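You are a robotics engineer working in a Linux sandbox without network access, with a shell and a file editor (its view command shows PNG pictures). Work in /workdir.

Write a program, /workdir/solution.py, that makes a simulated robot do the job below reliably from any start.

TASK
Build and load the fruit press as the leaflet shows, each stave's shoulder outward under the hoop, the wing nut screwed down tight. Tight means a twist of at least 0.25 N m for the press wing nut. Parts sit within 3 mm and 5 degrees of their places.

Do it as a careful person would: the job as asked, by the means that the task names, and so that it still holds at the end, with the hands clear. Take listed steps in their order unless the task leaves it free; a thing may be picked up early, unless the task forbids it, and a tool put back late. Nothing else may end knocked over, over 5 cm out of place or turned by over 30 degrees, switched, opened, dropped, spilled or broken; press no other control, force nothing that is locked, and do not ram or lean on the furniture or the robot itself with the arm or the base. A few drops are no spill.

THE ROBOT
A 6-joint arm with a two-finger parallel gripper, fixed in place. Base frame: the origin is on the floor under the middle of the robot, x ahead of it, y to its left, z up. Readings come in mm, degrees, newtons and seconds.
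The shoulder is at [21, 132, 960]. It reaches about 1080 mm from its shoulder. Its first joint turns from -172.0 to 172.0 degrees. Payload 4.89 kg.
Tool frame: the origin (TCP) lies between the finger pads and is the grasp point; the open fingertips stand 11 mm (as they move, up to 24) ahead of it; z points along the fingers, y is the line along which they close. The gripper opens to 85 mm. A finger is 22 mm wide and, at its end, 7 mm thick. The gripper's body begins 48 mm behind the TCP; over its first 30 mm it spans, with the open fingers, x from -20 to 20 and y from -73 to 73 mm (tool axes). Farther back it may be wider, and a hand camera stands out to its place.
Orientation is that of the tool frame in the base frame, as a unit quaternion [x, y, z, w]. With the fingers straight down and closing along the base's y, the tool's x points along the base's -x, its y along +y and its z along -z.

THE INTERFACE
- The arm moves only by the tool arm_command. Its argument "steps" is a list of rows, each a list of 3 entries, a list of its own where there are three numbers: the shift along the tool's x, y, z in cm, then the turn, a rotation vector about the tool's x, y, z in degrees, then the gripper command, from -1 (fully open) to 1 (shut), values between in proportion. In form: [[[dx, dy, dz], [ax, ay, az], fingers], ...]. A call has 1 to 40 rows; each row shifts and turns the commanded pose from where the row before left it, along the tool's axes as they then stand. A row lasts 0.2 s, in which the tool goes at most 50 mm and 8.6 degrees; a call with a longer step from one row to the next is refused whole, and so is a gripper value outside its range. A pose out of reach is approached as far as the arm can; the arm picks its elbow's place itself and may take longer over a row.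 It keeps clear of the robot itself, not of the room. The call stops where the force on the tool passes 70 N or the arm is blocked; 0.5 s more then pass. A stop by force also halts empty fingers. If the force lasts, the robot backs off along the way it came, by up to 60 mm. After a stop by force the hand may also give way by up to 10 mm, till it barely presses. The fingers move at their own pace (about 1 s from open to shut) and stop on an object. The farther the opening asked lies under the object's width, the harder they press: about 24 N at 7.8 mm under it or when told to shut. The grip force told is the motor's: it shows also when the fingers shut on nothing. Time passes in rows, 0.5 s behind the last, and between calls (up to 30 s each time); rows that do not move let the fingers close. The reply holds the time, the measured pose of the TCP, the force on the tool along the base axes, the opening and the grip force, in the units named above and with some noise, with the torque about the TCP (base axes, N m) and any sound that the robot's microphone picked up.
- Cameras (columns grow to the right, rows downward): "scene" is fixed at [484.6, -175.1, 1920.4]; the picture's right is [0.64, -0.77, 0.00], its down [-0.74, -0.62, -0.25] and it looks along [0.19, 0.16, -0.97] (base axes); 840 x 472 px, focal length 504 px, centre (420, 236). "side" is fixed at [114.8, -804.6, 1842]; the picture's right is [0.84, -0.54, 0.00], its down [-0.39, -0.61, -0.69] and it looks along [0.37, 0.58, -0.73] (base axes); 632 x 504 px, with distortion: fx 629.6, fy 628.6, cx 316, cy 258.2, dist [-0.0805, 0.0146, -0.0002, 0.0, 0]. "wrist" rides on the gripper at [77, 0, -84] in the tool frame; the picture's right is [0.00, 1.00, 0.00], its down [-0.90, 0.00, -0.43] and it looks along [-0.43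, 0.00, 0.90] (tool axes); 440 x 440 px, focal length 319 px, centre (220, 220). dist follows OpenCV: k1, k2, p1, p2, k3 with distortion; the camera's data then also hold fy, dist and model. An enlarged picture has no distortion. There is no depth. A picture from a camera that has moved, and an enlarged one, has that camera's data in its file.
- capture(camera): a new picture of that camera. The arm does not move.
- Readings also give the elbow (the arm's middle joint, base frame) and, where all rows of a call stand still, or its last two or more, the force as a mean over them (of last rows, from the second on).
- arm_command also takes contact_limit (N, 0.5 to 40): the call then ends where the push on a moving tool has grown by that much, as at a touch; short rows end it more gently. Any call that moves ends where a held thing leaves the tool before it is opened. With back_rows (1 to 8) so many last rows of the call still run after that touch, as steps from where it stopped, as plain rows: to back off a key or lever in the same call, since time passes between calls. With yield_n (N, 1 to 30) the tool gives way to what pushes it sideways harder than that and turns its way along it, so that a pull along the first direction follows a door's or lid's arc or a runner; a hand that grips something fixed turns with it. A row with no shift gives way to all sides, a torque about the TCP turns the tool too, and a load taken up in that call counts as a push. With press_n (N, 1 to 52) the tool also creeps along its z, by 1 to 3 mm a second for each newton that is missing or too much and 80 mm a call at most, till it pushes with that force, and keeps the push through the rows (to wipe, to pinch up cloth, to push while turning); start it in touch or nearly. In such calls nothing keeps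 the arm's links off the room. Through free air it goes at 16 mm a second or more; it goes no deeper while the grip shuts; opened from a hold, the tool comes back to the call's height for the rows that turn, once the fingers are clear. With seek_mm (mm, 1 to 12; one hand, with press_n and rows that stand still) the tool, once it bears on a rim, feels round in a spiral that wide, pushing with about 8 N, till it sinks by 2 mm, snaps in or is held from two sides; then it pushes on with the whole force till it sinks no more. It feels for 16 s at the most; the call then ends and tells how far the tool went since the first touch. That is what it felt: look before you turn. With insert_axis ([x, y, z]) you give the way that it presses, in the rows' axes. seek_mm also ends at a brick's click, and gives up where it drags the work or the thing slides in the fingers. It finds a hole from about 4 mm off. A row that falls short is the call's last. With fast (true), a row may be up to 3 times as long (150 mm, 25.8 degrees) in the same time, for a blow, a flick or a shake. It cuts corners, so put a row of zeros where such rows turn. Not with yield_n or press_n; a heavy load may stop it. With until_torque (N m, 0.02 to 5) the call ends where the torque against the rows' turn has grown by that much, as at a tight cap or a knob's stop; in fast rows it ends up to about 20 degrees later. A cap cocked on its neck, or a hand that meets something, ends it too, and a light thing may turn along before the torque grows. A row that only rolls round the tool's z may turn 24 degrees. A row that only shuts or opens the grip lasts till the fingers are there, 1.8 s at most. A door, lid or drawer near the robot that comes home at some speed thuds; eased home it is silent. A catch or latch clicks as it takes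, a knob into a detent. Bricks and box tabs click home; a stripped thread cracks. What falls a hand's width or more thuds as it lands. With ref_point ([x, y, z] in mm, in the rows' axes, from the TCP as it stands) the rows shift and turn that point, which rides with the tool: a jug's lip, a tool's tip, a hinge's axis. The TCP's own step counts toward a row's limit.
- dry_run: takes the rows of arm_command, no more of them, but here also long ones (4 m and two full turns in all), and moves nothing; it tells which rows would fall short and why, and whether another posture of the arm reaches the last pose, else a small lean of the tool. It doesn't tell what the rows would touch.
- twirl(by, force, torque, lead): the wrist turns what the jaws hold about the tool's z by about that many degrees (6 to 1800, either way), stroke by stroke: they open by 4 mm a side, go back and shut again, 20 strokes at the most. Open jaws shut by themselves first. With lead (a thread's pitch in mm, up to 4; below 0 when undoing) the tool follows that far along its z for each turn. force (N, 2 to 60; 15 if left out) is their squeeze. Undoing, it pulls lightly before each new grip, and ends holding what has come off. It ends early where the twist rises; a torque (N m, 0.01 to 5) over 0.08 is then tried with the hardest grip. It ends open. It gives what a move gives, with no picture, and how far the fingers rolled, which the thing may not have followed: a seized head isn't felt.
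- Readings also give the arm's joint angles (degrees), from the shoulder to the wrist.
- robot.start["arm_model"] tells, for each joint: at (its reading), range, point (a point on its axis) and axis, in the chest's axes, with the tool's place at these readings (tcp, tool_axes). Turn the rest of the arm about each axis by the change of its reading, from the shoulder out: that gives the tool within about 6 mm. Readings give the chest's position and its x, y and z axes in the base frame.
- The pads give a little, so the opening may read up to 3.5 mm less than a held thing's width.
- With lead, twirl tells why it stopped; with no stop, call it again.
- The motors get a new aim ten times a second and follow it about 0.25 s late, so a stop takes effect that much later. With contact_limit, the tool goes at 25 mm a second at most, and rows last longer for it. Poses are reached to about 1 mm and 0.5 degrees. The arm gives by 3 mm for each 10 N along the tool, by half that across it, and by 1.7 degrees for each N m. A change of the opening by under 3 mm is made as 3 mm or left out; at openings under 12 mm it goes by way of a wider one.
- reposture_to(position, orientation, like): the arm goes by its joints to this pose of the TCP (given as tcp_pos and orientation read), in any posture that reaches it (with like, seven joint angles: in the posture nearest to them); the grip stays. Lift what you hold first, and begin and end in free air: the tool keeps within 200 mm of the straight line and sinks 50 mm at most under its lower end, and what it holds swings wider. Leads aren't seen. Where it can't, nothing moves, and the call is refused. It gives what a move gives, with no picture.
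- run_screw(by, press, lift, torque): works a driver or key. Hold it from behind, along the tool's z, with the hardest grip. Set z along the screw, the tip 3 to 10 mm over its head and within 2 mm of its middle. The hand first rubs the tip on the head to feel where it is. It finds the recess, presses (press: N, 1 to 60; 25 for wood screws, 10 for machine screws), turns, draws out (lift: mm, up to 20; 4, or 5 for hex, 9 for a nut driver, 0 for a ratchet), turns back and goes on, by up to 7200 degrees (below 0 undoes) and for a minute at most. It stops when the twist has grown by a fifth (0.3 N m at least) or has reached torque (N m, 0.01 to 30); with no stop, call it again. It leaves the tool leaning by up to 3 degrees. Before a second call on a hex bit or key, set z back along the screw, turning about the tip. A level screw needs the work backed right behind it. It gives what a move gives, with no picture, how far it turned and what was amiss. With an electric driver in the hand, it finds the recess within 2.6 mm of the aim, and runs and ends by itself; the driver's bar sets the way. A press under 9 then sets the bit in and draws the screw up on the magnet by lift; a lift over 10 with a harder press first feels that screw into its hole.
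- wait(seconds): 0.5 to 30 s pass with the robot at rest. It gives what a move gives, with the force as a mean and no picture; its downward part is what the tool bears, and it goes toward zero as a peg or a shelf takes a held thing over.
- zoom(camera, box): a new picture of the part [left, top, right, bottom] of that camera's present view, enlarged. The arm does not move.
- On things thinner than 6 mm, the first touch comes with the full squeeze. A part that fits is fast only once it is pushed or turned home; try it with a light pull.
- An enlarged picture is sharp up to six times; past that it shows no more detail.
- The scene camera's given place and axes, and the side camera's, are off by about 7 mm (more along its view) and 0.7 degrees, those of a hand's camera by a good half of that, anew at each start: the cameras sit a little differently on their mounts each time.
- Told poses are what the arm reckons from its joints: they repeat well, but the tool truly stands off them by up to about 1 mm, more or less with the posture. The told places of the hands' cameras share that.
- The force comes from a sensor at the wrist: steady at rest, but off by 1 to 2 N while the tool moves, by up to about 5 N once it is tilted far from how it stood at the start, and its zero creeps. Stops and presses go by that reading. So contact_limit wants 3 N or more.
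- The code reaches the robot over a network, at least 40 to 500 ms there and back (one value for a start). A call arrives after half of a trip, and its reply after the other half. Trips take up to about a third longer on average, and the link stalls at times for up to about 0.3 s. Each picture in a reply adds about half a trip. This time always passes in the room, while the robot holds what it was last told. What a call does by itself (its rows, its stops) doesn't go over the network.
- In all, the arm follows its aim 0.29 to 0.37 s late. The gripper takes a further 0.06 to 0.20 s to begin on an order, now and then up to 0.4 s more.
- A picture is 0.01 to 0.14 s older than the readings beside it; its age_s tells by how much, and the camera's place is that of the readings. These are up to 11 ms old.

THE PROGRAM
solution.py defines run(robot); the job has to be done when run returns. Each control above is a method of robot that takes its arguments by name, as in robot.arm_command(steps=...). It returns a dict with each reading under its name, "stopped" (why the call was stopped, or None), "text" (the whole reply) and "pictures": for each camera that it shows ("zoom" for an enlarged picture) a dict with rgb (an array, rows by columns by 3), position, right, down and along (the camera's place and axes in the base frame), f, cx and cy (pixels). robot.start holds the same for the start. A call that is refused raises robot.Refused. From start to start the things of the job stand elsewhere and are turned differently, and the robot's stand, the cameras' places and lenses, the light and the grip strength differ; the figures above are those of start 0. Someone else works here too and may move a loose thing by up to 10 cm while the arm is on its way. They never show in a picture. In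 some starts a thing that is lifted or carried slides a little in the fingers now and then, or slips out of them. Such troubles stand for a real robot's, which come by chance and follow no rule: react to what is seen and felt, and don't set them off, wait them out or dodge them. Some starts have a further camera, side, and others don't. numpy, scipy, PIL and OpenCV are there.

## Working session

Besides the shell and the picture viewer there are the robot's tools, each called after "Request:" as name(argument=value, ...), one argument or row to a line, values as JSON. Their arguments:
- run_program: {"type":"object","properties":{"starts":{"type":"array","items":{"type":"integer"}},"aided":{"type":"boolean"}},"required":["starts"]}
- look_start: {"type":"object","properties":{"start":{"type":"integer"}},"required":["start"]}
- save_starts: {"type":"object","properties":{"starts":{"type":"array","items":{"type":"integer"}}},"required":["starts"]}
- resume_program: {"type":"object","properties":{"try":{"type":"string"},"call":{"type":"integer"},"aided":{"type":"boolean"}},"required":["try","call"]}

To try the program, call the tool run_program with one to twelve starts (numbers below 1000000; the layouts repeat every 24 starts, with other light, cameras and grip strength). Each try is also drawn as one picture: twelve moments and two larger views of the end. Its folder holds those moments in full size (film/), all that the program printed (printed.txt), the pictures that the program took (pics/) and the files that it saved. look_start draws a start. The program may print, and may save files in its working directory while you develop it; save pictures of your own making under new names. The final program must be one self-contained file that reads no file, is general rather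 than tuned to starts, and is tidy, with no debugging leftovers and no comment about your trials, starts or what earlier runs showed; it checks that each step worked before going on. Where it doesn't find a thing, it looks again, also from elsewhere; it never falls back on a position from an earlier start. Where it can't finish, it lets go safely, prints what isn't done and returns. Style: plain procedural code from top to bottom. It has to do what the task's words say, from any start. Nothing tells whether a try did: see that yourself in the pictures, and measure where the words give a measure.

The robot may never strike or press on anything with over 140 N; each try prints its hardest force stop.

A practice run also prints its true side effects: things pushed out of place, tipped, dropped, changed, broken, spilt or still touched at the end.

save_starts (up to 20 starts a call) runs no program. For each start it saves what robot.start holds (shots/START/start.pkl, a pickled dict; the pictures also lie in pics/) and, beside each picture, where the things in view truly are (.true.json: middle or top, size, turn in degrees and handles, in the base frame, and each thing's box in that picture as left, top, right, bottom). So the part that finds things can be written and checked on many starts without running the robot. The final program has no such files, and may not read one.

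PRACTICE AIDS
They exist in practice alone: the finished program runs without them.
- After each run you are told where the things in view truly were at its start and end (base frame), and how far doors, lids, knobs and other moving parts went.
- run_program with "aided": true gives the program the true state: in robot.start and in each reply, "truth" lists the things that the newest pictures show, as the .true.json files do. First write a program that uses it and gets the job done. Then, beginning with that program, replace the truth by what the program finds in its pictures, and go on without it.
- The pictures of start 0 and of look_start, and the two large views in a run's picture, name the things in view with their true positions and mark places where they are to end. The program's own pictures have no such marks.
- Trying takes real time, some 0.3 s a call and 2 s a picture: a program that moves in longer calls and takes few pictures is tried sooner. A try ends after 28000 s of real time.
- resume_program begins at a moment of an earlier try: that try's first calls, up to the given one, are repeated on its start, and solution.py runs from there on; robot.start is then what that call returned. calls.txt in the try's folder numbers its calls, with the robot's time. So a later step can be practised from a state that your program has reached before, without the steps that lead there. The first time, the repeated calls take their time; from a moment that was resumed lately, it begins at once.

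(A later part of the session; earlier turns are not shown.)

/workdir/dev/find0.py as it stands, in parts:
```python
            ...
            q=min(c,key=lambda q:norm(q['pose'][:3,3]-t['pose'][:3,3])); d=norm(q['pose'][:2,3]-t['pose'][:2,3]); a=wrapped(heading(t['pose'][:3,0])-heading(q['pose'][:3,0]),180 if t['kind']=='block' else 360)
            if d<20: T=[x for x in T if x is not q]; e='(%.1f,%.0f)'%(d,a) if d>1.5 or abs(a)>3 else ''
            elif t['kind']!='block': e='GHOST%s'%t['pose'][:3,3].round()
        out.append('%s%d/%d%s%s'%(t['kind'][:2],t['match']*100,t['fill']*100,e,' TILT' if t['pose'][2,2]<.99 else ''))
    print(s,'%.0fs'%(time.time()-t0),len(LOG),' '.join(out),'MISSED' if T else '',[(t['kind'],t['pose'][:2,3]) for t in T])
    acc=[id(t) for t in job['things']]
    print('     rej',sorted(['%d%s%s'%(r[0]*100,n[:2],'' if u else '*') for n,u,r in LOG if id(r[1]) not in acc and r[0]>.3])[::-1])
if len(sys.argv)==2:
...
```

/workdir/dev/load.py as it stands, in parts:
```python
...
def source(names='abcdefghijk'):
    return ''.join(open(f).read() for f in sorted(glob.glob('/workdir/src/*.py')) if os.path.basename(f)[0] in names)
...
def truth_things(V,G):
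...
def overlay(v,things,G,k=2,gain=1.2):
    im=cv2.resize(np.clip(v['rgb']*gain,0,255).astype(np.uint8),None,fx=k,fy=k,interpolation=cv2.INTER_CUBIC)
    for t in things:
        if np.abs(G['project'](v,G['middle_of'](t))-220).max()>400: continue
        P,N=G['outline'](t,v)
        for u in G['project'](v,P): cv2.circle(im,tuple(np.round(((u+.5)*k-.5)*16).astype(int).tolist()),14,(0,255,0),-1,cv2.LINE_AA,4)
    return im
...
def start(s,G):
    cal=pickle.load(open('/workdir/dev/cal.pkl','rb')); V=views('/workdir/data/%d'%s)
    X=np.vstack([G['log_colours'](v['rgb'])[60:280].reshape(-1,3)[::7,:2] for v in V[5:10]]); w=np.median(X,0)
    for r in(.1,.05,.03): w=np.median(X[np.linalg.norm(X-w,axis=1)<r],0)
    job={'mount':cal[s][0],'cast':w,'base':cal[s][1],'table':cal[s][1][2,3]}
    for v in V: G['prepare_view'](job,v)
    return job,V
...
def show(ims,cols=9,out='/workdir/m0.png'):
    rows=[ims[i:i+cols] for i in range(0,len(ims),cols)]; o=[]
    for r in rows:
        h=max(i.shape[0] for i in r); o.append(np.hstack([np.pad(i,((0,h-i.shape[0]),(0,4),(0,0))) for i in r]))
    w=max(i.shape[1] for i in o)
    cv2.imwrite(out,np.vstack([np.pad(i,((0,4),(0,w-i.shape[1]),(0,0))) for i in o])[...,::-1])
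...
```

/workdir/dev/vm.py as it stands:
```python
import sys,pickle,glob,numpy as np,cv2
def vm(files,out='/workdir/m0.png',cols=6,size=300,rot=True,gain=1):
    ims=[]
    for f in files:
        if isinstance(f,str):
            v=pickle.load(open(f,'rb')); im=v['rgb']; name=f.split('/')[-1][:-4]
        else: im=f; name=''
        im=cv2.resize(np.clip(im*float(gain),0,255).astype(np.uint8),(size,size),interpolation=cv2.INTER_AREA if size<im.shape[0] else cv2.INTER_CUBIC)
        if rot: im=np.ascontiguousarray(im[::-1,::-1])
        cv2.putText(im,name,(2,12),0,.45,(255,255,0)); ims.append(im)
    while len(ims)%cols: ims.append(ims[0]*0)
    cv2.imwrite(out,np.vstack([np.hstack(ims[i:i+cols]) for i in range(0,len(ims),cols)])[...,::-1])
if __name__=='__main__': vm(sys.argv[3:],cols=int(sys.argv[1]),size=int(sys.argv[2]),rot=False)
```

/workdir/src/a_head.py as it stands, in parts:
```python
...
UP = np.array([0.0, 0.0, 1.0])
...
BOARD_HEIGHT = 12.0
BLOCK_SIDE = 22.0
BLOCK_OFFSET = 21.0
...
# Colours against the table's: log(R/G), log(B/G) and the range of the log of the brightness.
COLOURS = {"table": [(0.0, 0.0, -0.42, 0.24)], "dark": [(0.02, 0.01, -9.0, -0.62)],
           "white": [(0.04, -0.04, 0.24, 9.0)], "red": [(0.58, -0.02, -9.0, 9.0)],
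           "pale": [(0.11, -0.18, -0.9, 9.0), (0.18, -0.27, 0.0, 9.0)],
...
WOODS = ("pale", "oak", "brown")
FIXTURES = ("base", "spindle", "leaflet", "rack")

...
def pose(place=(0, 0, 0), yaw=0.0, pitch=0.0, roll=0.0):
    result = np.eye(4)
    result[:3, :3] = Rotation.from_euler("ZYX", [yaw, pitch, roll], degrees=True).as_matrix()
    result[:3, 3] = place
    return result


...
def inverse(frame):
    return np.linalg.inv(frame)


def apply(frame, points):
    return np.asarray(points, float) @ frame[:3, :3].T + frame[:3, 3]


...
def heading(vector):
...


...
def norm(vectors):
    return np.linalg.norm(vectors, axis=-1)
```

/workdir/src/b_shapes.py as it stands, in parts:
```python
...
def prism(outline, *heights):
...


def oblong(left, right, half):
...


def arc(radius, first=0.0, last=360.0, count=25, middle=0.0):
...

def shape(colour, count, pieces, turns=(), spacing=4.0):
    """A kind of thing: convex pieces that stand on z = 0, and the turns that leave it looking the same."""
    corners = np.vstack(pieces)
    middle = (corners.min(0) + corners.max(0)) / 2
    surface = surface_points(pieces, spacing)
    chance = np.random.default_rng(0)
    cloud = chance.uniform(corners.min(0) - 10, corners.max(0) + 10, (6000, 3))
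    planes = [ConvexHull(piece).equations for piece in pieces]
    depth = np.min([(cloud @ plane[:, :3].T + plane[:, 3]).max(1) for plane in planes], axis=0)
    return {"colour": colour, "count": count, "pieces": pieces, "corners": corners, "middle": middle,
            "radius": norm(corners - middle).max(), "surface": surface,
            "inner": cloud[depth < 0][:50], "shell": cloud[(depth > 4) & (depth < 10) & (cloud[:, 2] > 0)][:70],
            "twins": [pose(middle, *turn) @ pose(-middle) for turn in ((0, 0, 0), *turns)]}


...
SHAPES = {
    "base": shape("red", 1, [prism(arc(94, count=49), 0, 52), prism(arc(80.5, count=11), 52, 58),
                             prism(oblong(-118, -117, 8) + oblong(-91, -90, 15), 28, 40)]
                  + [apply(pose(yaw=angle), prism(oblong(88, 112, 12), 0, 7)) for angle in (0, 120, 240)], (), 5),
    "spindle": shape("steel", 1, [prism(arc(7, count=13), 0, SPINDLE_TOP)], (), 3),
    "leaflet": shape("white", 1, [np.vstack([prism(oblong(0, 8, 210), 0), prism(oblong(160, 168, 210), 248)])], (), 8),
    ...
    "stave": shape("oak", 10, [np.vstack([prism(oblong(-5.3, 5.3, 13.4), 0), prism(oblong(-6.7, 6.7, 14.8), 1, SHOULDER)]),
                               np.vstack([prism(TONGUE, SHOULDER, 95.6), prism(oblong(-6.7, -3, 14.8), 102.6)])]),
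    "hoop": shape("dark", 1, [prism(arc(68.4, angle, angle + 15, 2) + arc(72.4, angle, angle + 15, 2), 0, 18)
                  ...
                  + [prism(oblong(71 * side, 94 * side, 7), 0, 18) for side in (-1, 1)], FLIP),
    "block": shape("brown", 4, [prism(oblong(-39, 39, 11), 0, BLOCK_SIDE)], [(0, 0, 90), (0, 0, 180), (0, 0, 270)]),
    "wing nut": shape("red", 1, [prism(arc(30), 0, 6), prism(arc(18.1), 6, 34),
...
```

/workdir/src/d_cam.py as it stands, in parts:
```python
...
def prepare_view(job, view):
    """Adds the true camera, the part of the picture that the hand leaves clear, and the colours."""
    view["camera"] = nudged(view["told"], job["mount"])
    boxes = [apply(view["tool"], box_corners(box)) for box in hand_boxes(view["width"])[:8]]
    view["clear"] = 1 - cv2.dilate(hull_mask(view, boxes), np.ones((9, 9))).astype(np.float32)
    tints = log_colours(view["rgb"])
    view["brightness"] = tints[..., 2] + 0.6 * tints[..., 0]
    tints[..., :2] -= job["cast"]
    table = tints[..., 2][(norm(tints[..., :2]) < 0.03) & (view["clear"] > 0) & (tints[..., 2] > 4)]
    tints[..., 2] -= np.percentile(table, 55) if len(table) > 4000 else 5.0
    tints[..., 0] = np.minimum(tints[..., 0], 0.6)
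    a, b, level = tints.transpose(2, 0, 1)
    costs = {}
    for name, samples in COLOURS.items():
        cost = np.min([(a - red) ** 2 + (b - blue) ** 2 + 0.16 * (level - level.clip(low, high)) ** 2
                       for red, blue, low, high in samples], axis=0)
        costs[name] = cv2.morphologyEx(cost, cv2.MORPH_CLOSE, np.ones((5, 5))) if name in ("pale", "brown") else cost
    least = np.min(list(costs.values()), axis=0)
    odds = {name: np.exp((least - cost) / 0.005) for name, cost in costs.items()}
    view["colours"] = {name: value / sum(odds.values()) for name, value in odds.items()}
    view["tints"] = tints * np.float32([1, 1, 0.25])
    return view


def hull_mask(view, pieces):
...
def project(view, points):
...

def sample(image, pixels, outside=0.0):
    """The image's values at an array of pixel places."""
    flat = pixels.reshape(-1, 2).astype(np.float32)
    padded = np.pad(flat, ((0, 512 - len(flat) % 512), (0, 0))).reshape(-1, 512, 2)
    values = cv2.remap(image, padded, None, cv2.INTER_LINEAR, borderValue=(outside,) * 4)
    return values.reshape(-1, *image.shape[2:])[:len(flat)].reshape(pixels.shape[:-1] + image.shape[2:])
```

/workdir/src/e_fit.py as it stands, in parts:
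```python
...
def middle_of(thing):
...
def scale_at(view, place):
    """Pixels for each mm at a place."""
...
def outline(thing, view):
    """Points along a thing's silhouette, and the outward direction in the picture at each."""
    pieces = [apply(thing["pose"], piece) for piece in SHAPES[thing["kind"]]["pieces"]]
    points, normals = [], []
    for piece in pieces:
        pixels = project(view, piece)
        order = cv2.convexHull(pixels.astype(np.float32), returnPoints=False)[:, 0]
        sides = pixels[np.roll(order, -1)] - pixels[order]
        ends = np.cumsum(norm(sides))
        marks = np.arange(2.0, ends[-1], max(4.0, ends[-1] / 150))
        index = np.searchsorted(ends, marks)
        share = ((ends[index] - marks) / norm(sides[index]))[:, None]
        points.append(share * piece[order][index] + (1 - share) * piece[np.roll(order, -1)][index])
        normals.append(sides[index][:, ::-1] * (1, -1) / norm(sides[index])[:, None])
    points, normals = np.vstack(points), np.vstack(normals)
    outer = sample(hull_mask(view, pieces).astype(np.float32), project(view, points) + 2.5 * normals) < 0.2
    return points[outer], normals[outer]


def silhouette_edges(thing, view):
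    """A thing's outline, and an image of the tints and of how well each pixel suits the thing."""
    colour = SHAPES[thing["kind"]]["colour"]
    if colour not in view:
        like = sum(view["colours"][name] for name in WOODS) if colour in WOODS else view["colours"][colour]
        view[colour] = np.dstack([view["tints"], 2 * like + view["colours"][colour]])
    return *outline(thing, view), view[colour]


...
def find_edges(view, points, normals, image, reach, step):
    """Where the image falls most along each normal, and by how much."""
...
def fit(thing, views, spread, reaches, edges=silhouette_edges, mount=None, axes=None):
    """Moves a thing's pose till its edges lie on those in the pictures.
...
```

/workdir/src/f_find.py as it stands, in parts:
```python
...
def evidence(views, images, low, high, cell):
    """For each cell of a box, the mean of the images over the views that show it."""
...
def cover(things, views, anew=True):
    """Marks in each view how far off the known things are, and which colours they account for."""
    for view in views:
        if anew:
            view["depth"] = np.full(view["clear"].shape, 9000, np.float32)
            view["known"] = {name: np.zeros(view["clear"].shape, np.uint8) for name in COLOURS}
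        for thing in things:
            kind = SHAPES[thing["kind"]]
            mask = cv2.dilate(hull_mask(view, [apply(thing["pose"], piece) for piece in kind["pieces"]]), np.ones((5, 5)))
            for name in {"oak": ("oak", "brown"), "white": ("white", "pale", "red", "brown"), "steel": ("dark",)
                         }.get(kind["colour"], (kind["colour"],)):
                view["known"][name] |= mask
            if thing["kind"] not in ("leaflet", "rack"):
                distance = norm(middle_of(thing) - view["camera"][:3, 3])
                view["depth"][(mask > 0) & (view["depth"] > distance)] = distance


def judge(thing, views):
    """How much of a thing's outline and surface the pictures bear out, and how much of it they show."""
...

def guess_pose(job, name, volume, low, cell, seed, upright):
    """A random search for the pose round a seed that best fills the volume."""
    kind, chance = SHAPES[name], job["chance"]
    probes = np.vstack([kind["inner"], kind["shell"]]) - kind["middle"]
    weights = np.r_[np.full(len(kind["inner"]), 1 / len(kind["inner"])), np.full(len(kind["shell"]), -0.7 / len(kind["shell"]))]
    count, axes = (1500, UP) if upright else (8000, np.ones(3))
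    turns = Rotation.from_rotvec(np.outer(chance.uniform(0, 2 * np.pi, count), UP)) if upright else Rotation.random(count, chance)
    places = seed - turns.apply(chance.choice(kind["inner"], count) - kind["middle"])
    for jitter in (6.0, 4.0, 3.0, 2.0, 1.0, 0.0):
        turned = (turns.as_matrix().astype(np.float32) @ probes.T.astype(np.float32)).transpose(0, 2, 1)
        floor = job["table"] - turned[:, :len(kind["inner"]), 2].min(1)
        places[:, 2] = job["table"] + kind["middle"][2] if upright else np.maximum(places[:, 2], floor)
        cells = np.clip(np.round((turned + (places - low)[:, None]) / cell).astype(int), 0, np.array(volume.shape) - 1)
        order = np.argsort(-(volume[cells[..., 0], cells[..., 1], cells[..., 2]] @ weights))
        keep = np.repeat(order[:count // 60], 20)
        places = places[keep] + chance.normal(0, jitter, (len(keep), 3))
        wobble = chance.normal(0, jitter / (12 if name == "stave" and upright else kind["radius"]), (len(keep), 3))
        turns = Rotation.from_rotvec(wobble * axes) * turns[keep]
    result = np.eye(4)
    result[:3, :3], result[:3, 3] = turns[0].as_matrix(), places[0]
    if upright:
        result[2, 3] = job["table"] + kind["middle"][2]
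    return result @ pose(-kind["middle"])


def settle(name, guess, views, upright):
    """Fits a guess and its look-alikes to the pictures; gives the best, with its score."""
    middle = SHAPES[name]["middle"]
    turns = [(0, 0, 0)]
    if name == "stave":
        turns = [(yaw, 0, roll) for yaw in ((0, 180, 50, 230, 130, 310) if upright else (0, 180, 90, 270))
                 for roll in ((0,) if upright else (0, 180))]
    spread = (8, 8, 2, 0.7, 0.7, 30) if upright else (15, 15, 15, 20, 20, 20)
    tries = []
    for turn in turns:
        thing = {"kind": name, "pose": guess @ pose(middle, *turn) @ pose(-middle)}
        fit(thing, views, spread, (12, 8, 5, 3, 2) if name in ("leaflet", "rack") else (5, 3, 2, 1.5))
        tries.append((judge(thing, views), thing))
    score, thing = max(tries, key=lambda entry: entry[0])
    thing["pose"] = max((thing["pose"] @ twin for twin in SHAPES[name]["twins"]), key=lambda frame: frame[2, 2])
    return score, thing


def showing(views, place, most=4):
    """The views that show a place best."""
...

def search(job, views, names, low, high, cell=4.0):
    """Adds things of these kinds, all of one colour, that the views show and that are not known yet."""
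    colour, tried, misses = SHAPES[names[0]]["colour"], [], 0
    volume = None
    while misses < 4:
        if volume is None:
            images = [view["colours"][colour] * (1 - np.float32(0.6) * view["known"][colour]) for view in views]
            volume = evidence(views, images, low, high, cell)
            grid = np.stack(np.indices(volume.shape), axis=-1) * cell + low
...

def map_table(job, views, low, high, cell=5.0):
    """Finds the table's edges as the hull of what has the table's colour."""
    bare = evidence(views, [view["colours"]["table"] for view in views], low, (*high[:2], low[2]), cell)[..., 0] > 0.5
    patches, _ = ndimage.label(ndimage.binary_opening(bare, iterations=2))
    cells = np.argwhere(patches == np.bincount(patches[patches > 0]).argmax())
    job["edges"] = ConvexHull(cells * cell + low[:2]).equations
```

```bash
cd /workdir && python - <<'E'
s=open('src/b_shapes.py').read()
a=s.index('    "base": shape('); b=s.index('    "spindle"')
s=s[:a]+'''    "base": shape("red", 1, [prism(arc(95, count=49), 28, 52), prism(arc(80.5, count=11), 52, 58),
                             prism(oblong(-122, -121, 8.5) + oblong(-91, -90, 16.5), 33, 42)]
                  + [apply(pose(yaw=angle), piece) for angle in (0, 120, 240)
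                     for piece in (prism(oblong(70, 114, 12), 0, 7), prism(oblong(66, 86, 10), 7, 28))], (), 5),
'''+s[b:]
s=s.replace('''    planes = [ConvexHull(piece).equations for piece in pieces]
    depth = np.min([(cloud @ plane[:, :3].T + plane[:, 3]).max(1) for plane in planes], axis=0)
''','''    planes = [ConvexHull(piece).equations for piece in pieces]
    depth = outside(planes, cloud)
''').replace('"surface": surface,\n','"surface": surface, "planes": planes,\n')
s=s.replace('def shape(','''def outside(planes, points):
    """About how far points lie outside the convex pieces with these faces; below zero within them."""
    return np.min([(points @ plane[:, :3].T + plane[:, 3]).max(1) for plane in planes], axis=0)


def shape(''')
open('src/b_shapes.py','w').write(s)

s=open('src/d_cam.py').read()
a=s.index('def sample(')
s=s[:a]+'''def sample(image, pixels):
    """The image's values at a list or a table of pixel places."""
    if not len(pixels):
        return np.zeros(pixels.shape[:-1] + image.shape[2:])
    values = cv2.remap(image, pixels.reshape(len(pixels), -1, 2).astype(np.float32), None, cv2.INTER_LINEAR)
    return values.reshape(pixels.shape[:-1] + image.shape[2:])
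'''
s=s.replace('''    tints[..., 0] = np.minimum(tints[..., 0], 0.6)
''','''    tints[..., :2] += np.maximum(tints[..., :1] - 0.6, 0) * np.float32([-1, 0.2])
''')
open('src/d_cam.py','w').write(s)

s=open('src/e_fit.py').read()
s=s.replace('''    outer = sample(hull_mask(view, pieces).astype(np.float32), project(view, points) + 2.5 * normals) < 0.2
''','''    outer = sample(hull_mask(view, pieces), project(view, points) + 2.5 * normals) == 0
''').replace('''        sides = pixels[np.roll(order, -1)] - pixels[order]
        ends = np.cumsum(norm(sides))
        marks = np.arange(2.0, ends[-1], max(4.0, ends[-1] / 150))
        index = np.searchsorted(ends, marks)
        share = ((ends[index] - marks) / norm(sides[index]))[:, None]
        points.append(share * piece[order][index] + (1 - share) * piece[np.roll(order, -1)][index])
        normals.append(sides[index][:, ::-1] * (1, -1) / norm(sides[index])[:, None])
''','''        onward = np.append(order[1:], order[0])
        sides = pixels[onward] - pixels[order]
        lengths = norm(sides)
        ends = np.cumsum(lengths)
        marks = np.arange(2.0, ends[-1], max(3.0, ends[-1] / 120))
        index = np.searchsorted(ends, marks)
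        share = ((ends[index] - marks) / lengths[index])[:, None]
        points.append(share * piece[order[index]] + (1 - share) * piece[onward[index]])
        normals.append(sides[index, ::-1] * (1, -1) / lengths[index, None])
''')
open('src/e_fit.py','w').write(s)

s=open('src/a_head.py').read()
s=s.replace('"white": [(0.04, -0.04, 0.24, 9.0)]','"white": [(0.05, -0.05, 0.1, 9.0)]').replace('(0.0, 0.0, -0.42, 0.24)','(0.0, 0.0, -0.42, 0.2)')
s=s.replace('''    return np.linalg.norm(vectors, axis=-1)''','''    return np.sqrt(np.einsum("...i,...i", vectors, vectors))''')
open('src/a_head.py','w').write(s)

s=open('src/f_find.py').read()
a=s.index('def search(')
s=s[:a]+'''def short_of(job, names):
    """Those of the kinds of which not all are known."""
    return [name for name in names if sum(thing["kind"] == name for thing in job["things"]) < SHAPES[name]["count"]]


def search(job, views, names, low, high, upright, patience, cell=4.0):
    """Adds things of these kinds, all of one colour, that the views show and that are not known yet."""
    colour, tried, volume = SHAPES[names[0]]["colour"], [], None
    while len(tried) < patience and (short_of(job, names) or upright and not tried and names[0] in CROWD):
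        if volume is None:
            images = [view["colours"][colour] * (1 - np.float32(0.6) * view["known"][colour]) for view in views]
            volume = evidence(views, images, low, high, cell)
            grid = np.stack(np.indices(volume.shape[:2]), axis=-1) * cell + low[:2]
            seeds = ndimage.uniform_filter(volume, 3) * on_table(job, grid)[..., None]
            if names[0] != "rack":
                seeds -= 0.7 * np.maximum(ndimage.uniform_filter(volume, (25, 25, 1)) - 0.4, 0)
        for place in tried:
            seeds[norm(grid - place[:2]) < 30] = 0
        if seeds.max() < 0.55:
            return
        seed = low + cell * np.array(np.unravel_index(seeds.argmax(), seeds.shape))
        guesses = [(name, guess_pose(job, name, volume, low, cell, seed, upright)) for name in names]
        score, thing = max((settle(name, guess, showing(views, seed), upright) for name, guess in guesses),
                           key=lambda entry: entry[0])
        if score > 0.55 and thing["sights"] > 1.1 and not any(overlap(thing, other) for other in job["things"]):
            job["things"].append(thing)
            cover([thing], views, anew=False)
            volume = None
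        else:
            tried.append(seed)


def overlap(thing, other):
    """Whether two things would take up the same room."""
    points = apply(inverse(other["pose"]) @ thing["pose"], SHAPES[thing["kind"]]["inner"])
    return np.mean(outside(SHAPES[other["kind"]]["planes"], points) < 0) > 0.3


def on_table(job, points, margin=15.0):
    return (points[..., :2] @ job["edges"][:, :2].T + job["edges"][:, 2]).max(-1) < -margin


def largest_patch(views, images, low, high, cell=5.0):
    """The places of the largest patch at the height of low in which the images are bright."""
    bright = evidence(views, images, low, (*high[:2], low[2]), cell)[..., 0] > 0.5
    patches, _ = ndimage.label(ndimage.binary_opening(bright, iterations=2))
    return np.argwhere(patches == np.bincount(patches[patches > 0], minlength=2)[1:].argmax() + 1) * cell + low[:2]


def map_table(job, views, low, high):
    """Finds the table's edges, and the leaflet by the long edge that it stands on."""
    bare = [((norm(view["tints"][..., :2]) < 0.035) & (view["tints"][..., 2] > -0.2)).astype(np.float32) for view in views]
    job["edges"] = ConvexHull(largest_patch(views, bare, low, high)).equations
    paper = largest_patch(views, [view["colours"]["white"] for view in views], low, high)
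    paper = paper[on_table(job, paper, 0)]
    if len(paper) > 200:
        corners = cv2.approxPolyDP(cv2.convexHull(paper.astype(np.float32)), 12, True)[:, 0]
        sides = corners - np.roll(corners, -1, axis=0)
        front = np.argmax(sides[:, 1])
        place = (*(corners[front] - sides[front] / 2), job["table"])
        leaflet = {"kind": "leaflet", "pose": pose(place, heading(sides[front]) - 90)}
        fit(leaflet, views, (20, 30, 1, 0.5, 0.5, 10), (25, 15, 10, 6, 4))
        job["things"].append(leaflet)


def find_things(job, views, low, high, patience):
    """Looks in a box for what is not known yet: first for things that stand, then for any that have tumbled."""
    cover(job["things"], views)
    for upright in (True, False):
        for names in (["rack"], ["pulp bundle", "board"], ["stave"], ["block"], ["wing nut"], ["hoop"]):
            if upright or names[0] != "rack":
                search(job, views, names, low, high, upright, patience)
'''
s=s.replace('''            for name in {"oak"''','''            for name in {"oak"''')
open('src/f_find.py','w').write(s)
E
sed -i 's/^WOODS = .*/&\nCROWD = ("pulp bundle", "stave", "block", "wing nut")/' src/a_head.py
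python - <<'E'
s=open('/workdir/dev/find0.py').read()
a=s.index("    map_table("); b=s.index("    T=truth")
s=s[:a]+"    map_table(job,V,low,high); find_things(job,V,low+2*UP,high,8); [judge(t,V) for t in job['things'] if t['kind']=='leaflet']\n"+s[b:]
open('/workdir/dev/find0.py','w').write(s)
E
cd dev && python -m cProfile -s tottime find0.py 25 26 | head -24 | cut -c1-260
```

```text
25 26s 33 le37/51 ra91/92 bo96/92 bo95/93 pu92/88 pu93/89 st87/97(2.8,-7) st74/88(2.6,2) st78/85 st85/82 st81/89 st83/89(0.4,-3) st87/85 st84/89(2.5,-0) st85/90 st86/73(1.5,-1) bl65/94 bl86/97(3.9,1) bl70/93 bl55/91(2.7,2) wi92/97 ho72/96  []
     rej ['64bo', '47bo', '42pu', '38pu', '32bl']
26 26s 32 le37/61 ra89/94 bo93/95 bo91/94 pu90/89 pu84/84 st55/96(6.5,-49) st81/97(3.5,-5) st85/95(1.7,-3) st86/92(1.1,3) st82/94(2.2,6) st81/90(2.2,-2) st92/82(1.6,-3) st87/94(3.4,5) st77/84 st77/84 bl74/93(1.9,0) bl83/95 bl66/93 bl79/93(2.4,1) wi91/98 ho75/9
     rej ['64bo', '59pu', '51pu', '48ra', '45bo', '42st', '39bo']
         1929389 function calls (1894125 primitive calls) in 54.991 seconds

   Ordered by: internal time

   ncalls  tottime  percall  cumtime  percall filename:lineno(function)
    15136   36.195    0.002   36.195    0.002 {warpPerspective}
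       53    3.150    0.059   39.814    0.751 <string>:539(evidence)
      241    2.725    0.011    2.725    0.011 {built-in method scipy.ndimage._nd_image.uniform_filter1d}
       65    1.297    0.020    1.884    0.029 <string>:591(guess_pose)
       34    0.921    0.027    1.636    0.048 <string>:380(prepare_view)
       22    0.740    0.034   51.031    2.320 <string>:647(search)
    47929    0.707    0.000    0.707    0.000 <string>:412(project)
    25743    0.645    0.000    0.645    0.000 {method 'reduce' of 'numpy.ufunc' objects}
     3266    0.494    0.000    1.759    0.001 <string>:440(outline)
      716    0.480    0.001    0.500    0.001 _shape_base_impl.py:676(dstack)
     3266    0.428    0.000    1.114    0.000 <string>:479(find_edges)
      177    0.339    0.002    1.078    0.006 <string>:570(judge)
     9032    0.335    0.000    0.342    0.000 _methods.py:98(_clip)
    15948    0.282    0.000    0.282    0.000 {remap}
      177    0.276    0.002    3.973    0.022 <string>:495(fit)
```

```bash
cd /workdir && python - <<'E'
s=open('src/f_find.py').read()
a=s.index('def search('); b=s.index('def overlap')
s=s[:a]+'''def unknown_volume(views, colour, low, high):
    """Where the views show a colour; what known things account for counts less."""
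    return evidence(views, [view["colours"][colour] * (1 - np.float32(0.6) * view["known"][colour])
                            for view in views], low, high, CELL)


def seeds_of(job, views, name, low, high):
    """The places in a box that most look like a piece of an unknown thing of a kind, best first."""
    volume = unknown_volume(views, SHAPES[name]["colour"], low, high)
    merit = ndimage.uniform_filter(volume, 3)
    if name != "rack":
        merit -= 0.7 * np.maximum(ndimage.uniform_filter(volume, (25, 25, 1)) - 0.4, 0)
    best = merit.max(2)
    cells = np.argwhere((best == ndimage.maximum_filter(best, 7)) & (best > 0.55))
    cells = cells[np.argsort(-best[tuple(cells.T)])]
    seeds = low + CELL * np.c_[cells, merit.argmax(2)[tuple(cells.T)]]
    return seeds[on_table(job, seeds)]


def search(job, views, names, seeds, upright, patience):
    """Adds things of these kinds, all of one colour, that the views show at the seeds."""
    colour, tried = SHAPES[names[0]]["colour"], []
    for seed in seeds:
        if len(tried) == patience or not (short_of(job, names) or upright and not tried and names[0] in CROWD):
            return
        near = showing(views, seed, 5)
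        fresh = [sample(view["colours"][colour] * (1 - view["known"][colour]), project(view, seed[None]))[0] for view in near]
        if sum(fresh) < max(0.8, 0.4 * len(near)) or any(norm(seed - place) < 30 for place in tried):
            continue
        span = 2 * SHAPES[names[0]]["radius"] + 10
        low = np.r_[seed[:2] - span, job["table"] + 2]
        volume = unknown_volume(near, colour, low, np.r_[seed[:2] + span, seed[2] + 100])
        score, thing = max((settle(name, guess_pose(job, name, volume, low, seed, upright), near, upright)
                            for name in names), key=lambda entry: entry[0])
        if score > 0.55 and thing["sights"] > 1.1 and not any(overlap(thing, other) for other in job["things"]):
            job["things"].append(thing)
            cover([thing], views, anew=False)
        else:
            tried.append(seed)


'''+s[b:]
s=s.replace("def guess_pose(job, name, volume, low, cell, seed, upright)","def guess_pose(job, name, volume, low, seed, upright)").replace("[:, None]) / cell)","[:, None]) / CELL)")
s=s.replace('''            if upright or names[0] != "rack":
                search(job, views, names, low, high, upright, patience)''','''            if short_of(job, names) and (upright or names[0] != "rack") or upright and names[0] in CROWD:
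                search(job, views, names, seeds_of(job, views, names[0], low, high), upright, patience)''')
open('src/f_find.py','w').write(s)
s=open('dev/find0.py').read()
s=s.replace("e='(%.1f,%.0f)'%(d,a) if d>1.5 or abs(a)>3 else ''","e='(%.0f,%.0f,%.0f;%.0f)'%(*(t['pose'][:3,3]-q['pose'][:3,3]),a) if d>3 or abs(a)>8 else ''")
s=s.replace("'%s%d/%d%s%s'%(t['kind'][:2],t['match']*100,t['fill']*100,e,","'%s%d%s%s'%(t['kind'][:2],t['match']*100,e,")
s=s.replace("    print('     rej'","    if short_of(job,SHAPES): print('SHORT',short_of(job,SHAPES))\n    print('     rej'")
open('dev/find0.py','w').write(s)
E
sed -i 's/^WOODS = .*/&\nCELL = 4.0/' src/a_head.py; cd dev && (python find0.py 24 25 26 27 28 29 > /tmp/a & python find0.py 30 31 32 33 34 35 > /tmp/b; wait; cat /tmp/a /tmp/b)
```

```text
24 16s 33 ra93 bo90 pu89 pu88 bo89 st78(-0,-0,0;14) st69(3,0,3;-45) st88 st89 st84 st88 st84 st87 MISSED [('stave', array([899., -43.])), ('stave', array([948., -17.])), ('block', array([ 616., -421.])), ('block', array([599., -81.]))]
SHORT ['leaflet', 'stave', 'hoop', 'block', 'wing nut']
     rej ['49pu', '48bo', '47bo', '45pu', '41bl*', '41bl*']
25 11s 32 le37 ra91 bo95 bo95 pu92 pu93 st66(4,-1,1;-161) st79 st68 st85 st82 st83 st86 st83 st83 st86 bl68 bl83(4,-2,-8;1) bl60 bl55 wi91 ho64  []
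     rej ['55bo', '47bo', '41pu', '38pu']
26 10s 31 le36 ra89 bo93 bo91 pu86 pu84 st56(6,-1,1;-49) st84 st87 st59(4,-2,5;160) st79 st81 st75(4,2,0;3) st78(-0,-1,7;179) st78 st77 bl74 bl82 bl76 bl75 wi91 ho67  []
     rej ['64bo', '59pu', '50pu', '46bo', '38bo', '32st']
27 14s 48 le33 ra88 bo84 pu88 pu87 bo87 st76 st88 st81 st76 st75 st78 st69 st73 st74 bl64 bl74 bl66 bl71 wi90 ho58 MISSED [('stave', array([804., 394.]))]
SHORT ['stave']
     rej ['60bo', '54st', '51st*', '51st*', '51bo', '49st*', '48st*', '46st*', '46st*', '45pu', '44st*', '44pu', '34st*', '31st', '30st']
28 16s 57 ra88 bo91 pu85 pu87 st70(2,-2,4;3) st80 st79 st64(5,-1,2;-6) st69 st78 st83 bl80 wi87 ho60 bl56 TILT bl64 TILT bl65(6,-1,4;2) TILT MISSED [('stave', array([1020.,  294.])), ('stave', array([690., 363.])), ('stave', array([621., 347.])), ('board', array([738., 300.]))]
SHORT ['leaflet', 'board', 'stave']
     rej ['54bl', '51bl', '50bo', '50bl', '50bl', '48bl', '45bo*', '41bo*', '40bo*', '40bo*', '35pu*', '35bo', '34pu', '33pu*', '31bo']
29 12s 42 le73 ra88 bo88 pu92 bo93 pu89 st80 st87 st91(3,-2,-1;-3) st87 st90 st78 st86 st88 st83 bl89 bl90 bl60 bl76 wi91 ho55 st58GHOST[1010. -643.  770.] TILT MISSED [('stave', array([473., 127.]))]
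     rej ['57pu', '54ho', '53ho', '53ho', '52bo', '45st', '41bo', '39st', '36st']
30 14s 44 le31 ra92 bo90 bo86 pu86 pu88 st76(1,1,1;172) st80(4,1,-3;5) st76(1,4,2;12) st90 st83 st82 st85 st84 bl69 bl56 bl66 bl74 wi90 ho58 st62 MISSED [('stave', array([963.,  22.]))]
SHORT ['stave']
     rej ['69st*', '68st*', '65st*', '53st*', '52st', '51bo', '47pu', '46pu', '46bo', '42bl', '40bo']
31 21s 68 le65 ra73 bo85 bo80 pu78 pu75 st65(-1,-0,4;168) st65(4,1,-1;8) st69 st71 st68 st66(-1,3,0;1) st58(-2,1,1;-12) st69 st63 bl79 bl72(4,-1,-5;0) bl58 wi58 bl56 TILT MISSED [('stave', array([857.,  37.]))]
SHORT ['stave', 'hoop']
     rej ['57bo', '53ho', '52ho*', '52ho*', '52ho', '52ho', '52ho', '50ho', '50bl', '49ho*', '49ho*', '49ho*', '49ho', '48st', '46ho*', '46bl', '45bl', '43st*', '42bo', '41st*', '41pu', '38st*', '37st*', '32bl', '31st*', '31st*', '31st*', '30st', '30st']
32 16s 58 le34 ra89 bo88 pu78 bo94 st71 st63(2,-0,3;-24) st78 st75 st72 st61(2,3,0;-6) st84 st78 st72 st73 bl61 bl62 bl61 bl59(3,1,-2;1) wi78 ho59 MISSED [('pulp bundle', array([926.,  17.]))]
SHORT ['pulp bundle']
     rej ['43pu*', '41bo*', '40pu', '38bo', '37bo*', '36pu', '36bo', '33pu*', '31bo', '30bl']
33 9s 33 le8 ra93 bo90 bo94 pu72 pu82 st57(8,-1,-1;50) st83 st61(3,-1,4;154) st84 st74 st79 st79 st86 st84 st81 bl81 bl66 bl68 bl65(3,1,-5;1) wi90 ho60  []
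     rej ['55pu', '55bo', '48bo', '45bo', '35pu']
34 10s 31 le37 ra81 bo85 bo89 pu85 pu88 st86 st76(3,-4,0;-18) st65(2,-3,-2;-1) st56(13,-7,-1;74) st56(9,-1,2;-71) st90 st85 st85 st84 st80 bl80 bl68 bl76 bl68 wi88 ho61  []
     rej ['58pu', '54st', '52bo', '48bo', '34pu']
35 12s 38 le31 ra92 bo90 bo94 pu75 pu77 st76(-2,-1,1;177) st83 st79 st82 st82 st73(2,-1,-2;-10) st79 st78 st87 st91 bl71 bl57 bl60 wi89 ho57 bl62 TILT  []
     rej ['51bl', '43pu', '41bl', '39bo', '36pu']
```

```bash
cd /workdir/dev && cat > /tmp/t.py <<'E'
import sys; sys.path.insert(0,'/workdir/dev')
from load import *
exec(source()); G=globals()
ims=[]
for s,xy,ks in [(25,(671,-639),(3,4)),(33,(586,-203),(2,5)),(29,(684,-281),(2,5)),(31,(880,-423),(3,5)),(27,(744,-118),(5,13))]:
    job,V=start(s,G); t=min(truth_things(V,G),key=lambda t:norm(t['pose'][:2,3]-xy))
    for k in ks:
        v=V[k]; c=project(v,middle_of(t)).astype(int); r=int(50*scale_at(v,middle_of(t))); K=180/r
        im=overlay(v,[t],G,K,1.3)
        P,N,I=silhouette_edges(t,v); u,f=find_edges(v,P,N,I,5*scale_at(v,middle_of(t)),2.)
        for q,ff in zip(u,f): cv2.circle(im,tuple(((q+.5)*K).astype(int).tolist()),2,(255,0,255) if ff>.15 else (0,0,255),-1)
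        im=np.pad(im,((200,200),(200,200),(0,0))); a=(c*K).astype(int)+200; ims.append(im[max(0,a[1]-180):a[1]+180,max(0,a[0]-180):a[0]+180])
show(ims,5)
E
python /tmp/t.py
```

```text
(no output)
```

View /workdir/m0.png

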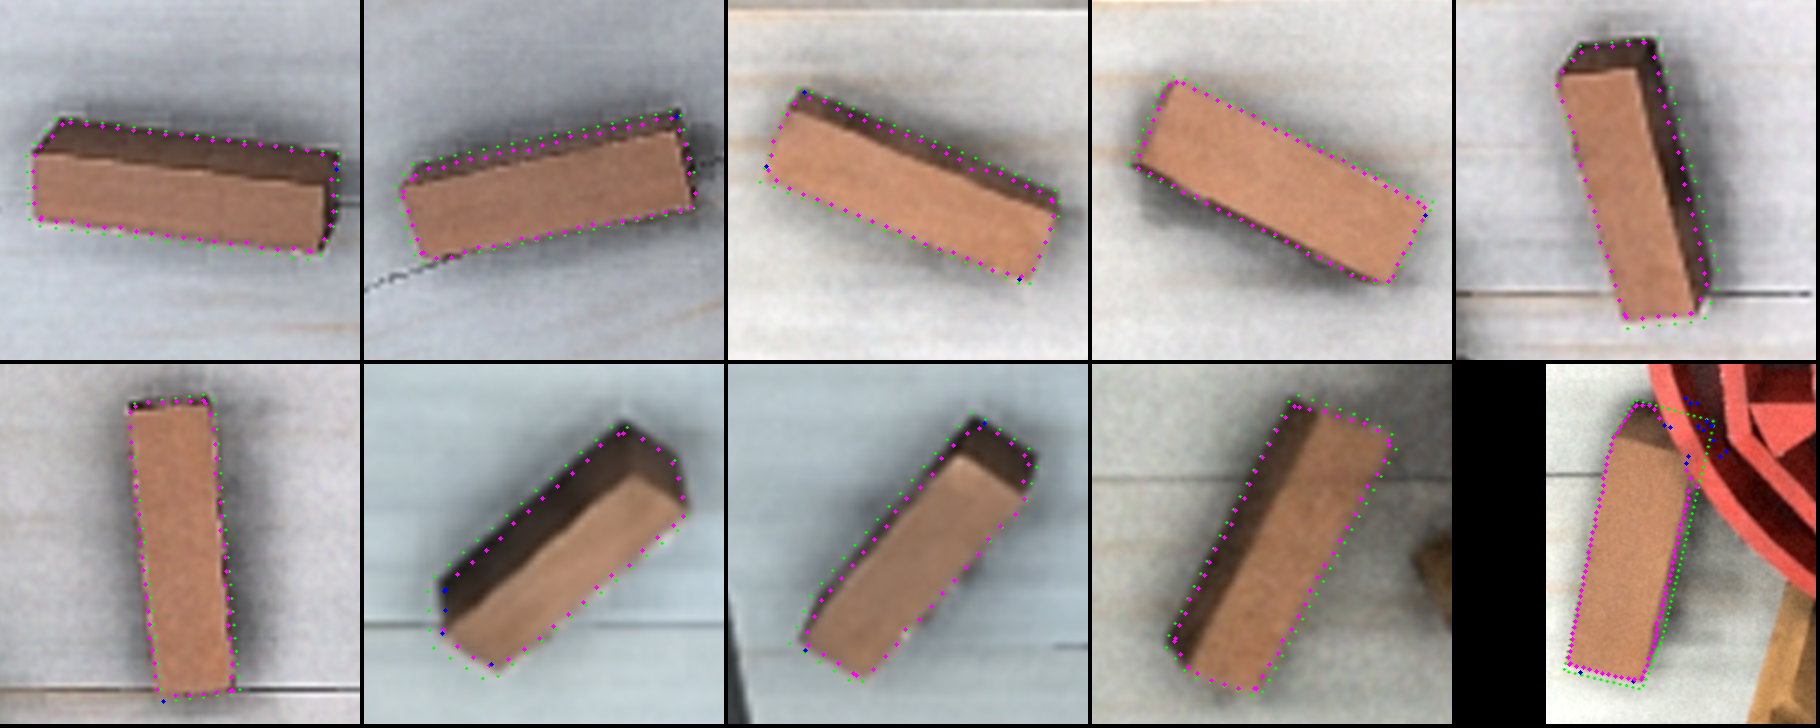

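```bash
cd /workdir && python - <<'E'
s=open('src/e_fit.py').read()
s=s.replace('''2 * like + view["colours"][colour]])''','''cv2.dilate(2 * like + view["colours"][colour], np.ones((3, 3)))])''')
open('src/e_fit.py','w').write(s)
E
cd dev; cat > /tmp/t.py <<'E'
import sys; sys.path.insert(0,'/workdir/dev')
from load import *
exec(source()); G=globals()
R={}
for s in range(24,36):
    job,V=start(s,G)
    for t in truth_things(V,G):
      for zoom,vs in ((0,V[:11]),(1,V[11:])):
        for v in vs:
            P,N,I=silhouette_edges(t,v); sc=scale_at(v,middle_of(t))
            if not len(P) or np.abs(project(v,middle_of(t))-220).max()>220: continue
            u,f=find_edges(v,P,N,I,4*sc,2.); k=f>.3
            L=apply(inverse(t['pose']),P); mid=SHAPES[t['kind']]['middle']; sg=np.sign(L-mid)
            cols=[]
            for d in (sg*[1,0,0],sg*[0,1,0],(L[:,2:]>mid[2])*UP,(L[:,2:]<mid[2])*-UP):
                cols.append(((project(v,P+d@t['pose'][:3,:3].T)-project(v,P))*N).sum(1))
            cols.append(np.ones(len(P)))
            R.setdefault(t['kind'],[]).append(np.c_[np.array(cols).T,((u-project(v,P))*N).sum(1)][k]/sc)
for k,X in R.items():
    X=np.vstack(X); r=least_squares(lambda p:X[:,:5]@p-X[:,5],np.zeros(5),loss='soft_l1',f_scale=.5); print(k,len(X),'dx dy top bottom px',r.x,np.median(np.abs(r.fun)))
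E
python /tmp/t.py
```

```text
stave 26823 dx dy top bottom px [ 0.03 -0.16  1.01 -0.18 -0.26] 0.6430383187143422
pulp bundle 5643 dx dy top bottom px [ 0.06 -0.22 -0.5  -0.69  0.39] 0.6351112130577784
board 6050 dx dy top bottom px [ 0.15  0.44  0.41 -1.73  0.22] 0.5897417429742371
block 6369 dx dy top bottom px [-0.36 -0.17 -1.15 -0.36 -0.29] 0.635467896320241
```

```bash
cd /workdir && python - <<'E'
s=open('src/f_find.py').read()
a=s.index('def largest_patch'); b=s.index('def map_table')
s=s[:a]+'''def patches(views, images, low, high, cell=5.0):
    """The patches at the height of low in which the images are bright, as lists of places, largest first."""
    bright = evidence(views, images, low, (*high[:2], low[2]), cell)[..., 0] > 0.5
    labels, count = ndimage.label(ndimage.binary_opening(bright, iterations=2))
    return sorted((np.argwhere(labels == k + 1) * cell + low[:2] for k in range(count)), key=len, reverse=True)


'''+s[b:]
s=s.replace('''    job["edges"] = ConvexHull(largest_patch(views, bare, low, high)).equations
    paper = largest_patch(views, [view["colours"]["white"] for view in views], low, high)
    paper = paper[on_table(job, paper, 0)]
    if len(paper) > 200:
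        corners = cv2.approxPolyDP(cv2.convexHull(paper.astype(np.float32)), 12, True)[:, 0]
''','''    job["bare"] = np.vstack([patch for patch in patches(views, bare, low, high) if len(patch) > 100])
    job["edges"] = ConvexHull(job["bare"]).equations
    paper = patches(views, [view["colours"]["white"] * on_table_mask(job, view) for view in views], low, high)
    if paper and len(paper[0]) > 200:
        corners = cv2.approxPolyDP(cv2.convexHull(paper[0].astype(np.float32)), 12, True)[:, 0]
''').replace('''    paper = patches(views, [view["colours"]["white"] * on_table_mask(job, view) for view in views], low, high)
    if paper and len(paper[0]) > 200:
        corners = cv2.approxPolyDP(cv2.convexHull(paper[0].astype(np.float32)), 12, True)[:, 0]
''','''    paper = patches(views, [view["colours"]["white"] for view in views], low, high)
    paper = [patch[on_table(job, patch, 0)] for patch in paper]
    paper = np.vstack([np.zeros((0, 2))] + [patch for patch in paper if len(patch) > 200])
    if len(paper):
        corners = cv2.approxPolyDP(cv2.convexHull(paper.astype(np.float32)), 12, True)[:, 0]
''')
s=s.replace("(8, 8, 2, 0.7, 0.7, 30) if upright","(8, 8, 0.3, 0.2, 0.2, 30) if upright")
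open('src/f_find.py','w').write(s)
s=open('src/b_shapes.py').read()
s=s.replace("prism(oblong(-39, 39, 11), 0, BLOCK_SIDE)","prism(oblong(-38.6, 38.6, 10.7), 0, BLOCK_SIDE)").replace("14.8), 102.6)","14.8), 103.0)")
open('src/b_shapes.py','w').write(s)
s=open('src/a_head.py').read()
s=s.replace("BLOCK_SIDE = 22.0","BLOCK_SIDE = 21.0")
open('src/a_head.py','w').write(s)
E
cat > /tmp/t.py <<'E'
import sys; sys.path.insert(0,'/workdir/dev')
from load import *
exec(source()); G=globals(); ims=[]
for s in range(24,36):
    job,V=start(s,G); V=V[:11]; job['things']=[]
    low=np.array([350,-850,job['table']]); high=np.array([1300,800,job['table']+110])
    map_table(job,V,low,high)
    im=np.dstack([evidence(V,[v['rgb'][...,c].astype(np.float32) for v in V],low,(*high[:2],low[2]),4.)[...,0] for c in range(3)]).clip(0,255).astype(np.uint8).copy()
    H=job['bare'][ConvexHull(job['bare']).vertices]; px=lambda P:((P[:,:2]-low[:2])/4)[:,::-1].astype(np.int32)
    cv2.polylines(im,[px(H)],True,(0,255,0))
    for t in job['things']: cv2.polylines(im,[px(apply(t['pose'],[(160,210,0),(0,210,0),(0,-210,0),(160,-210,0)]))],False,(255,0,0)); print(s,t['pose'][:3,3]-job['base'][:3,3],round(heading(t['pose'][:3,0])))
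    ims.append(im[::-1,::-1])
show(ims,4)
E
python /tmp/t.py
```

```text
24 [254.02  13.44   1.69] 6
25 [259.11  38.17   1.9 ] 4
26 [231.48  90.27   0.28] -7
27 [248.91  55.37   0.43] 10
28 [247.95  81.06   1.58] 12
29 [205.39  71.65   1.68] 0
30 [257.58 -22.02   1.59] -2
31 [248.39   9.8    2.34] -5
32 [244.34  94.07   1.45] -2
33 [227.95 131.71   1.1 ] -9
34 [252.69 156.26   0.19] -1
35 [292.39 -17.42  -0.17] -3
```

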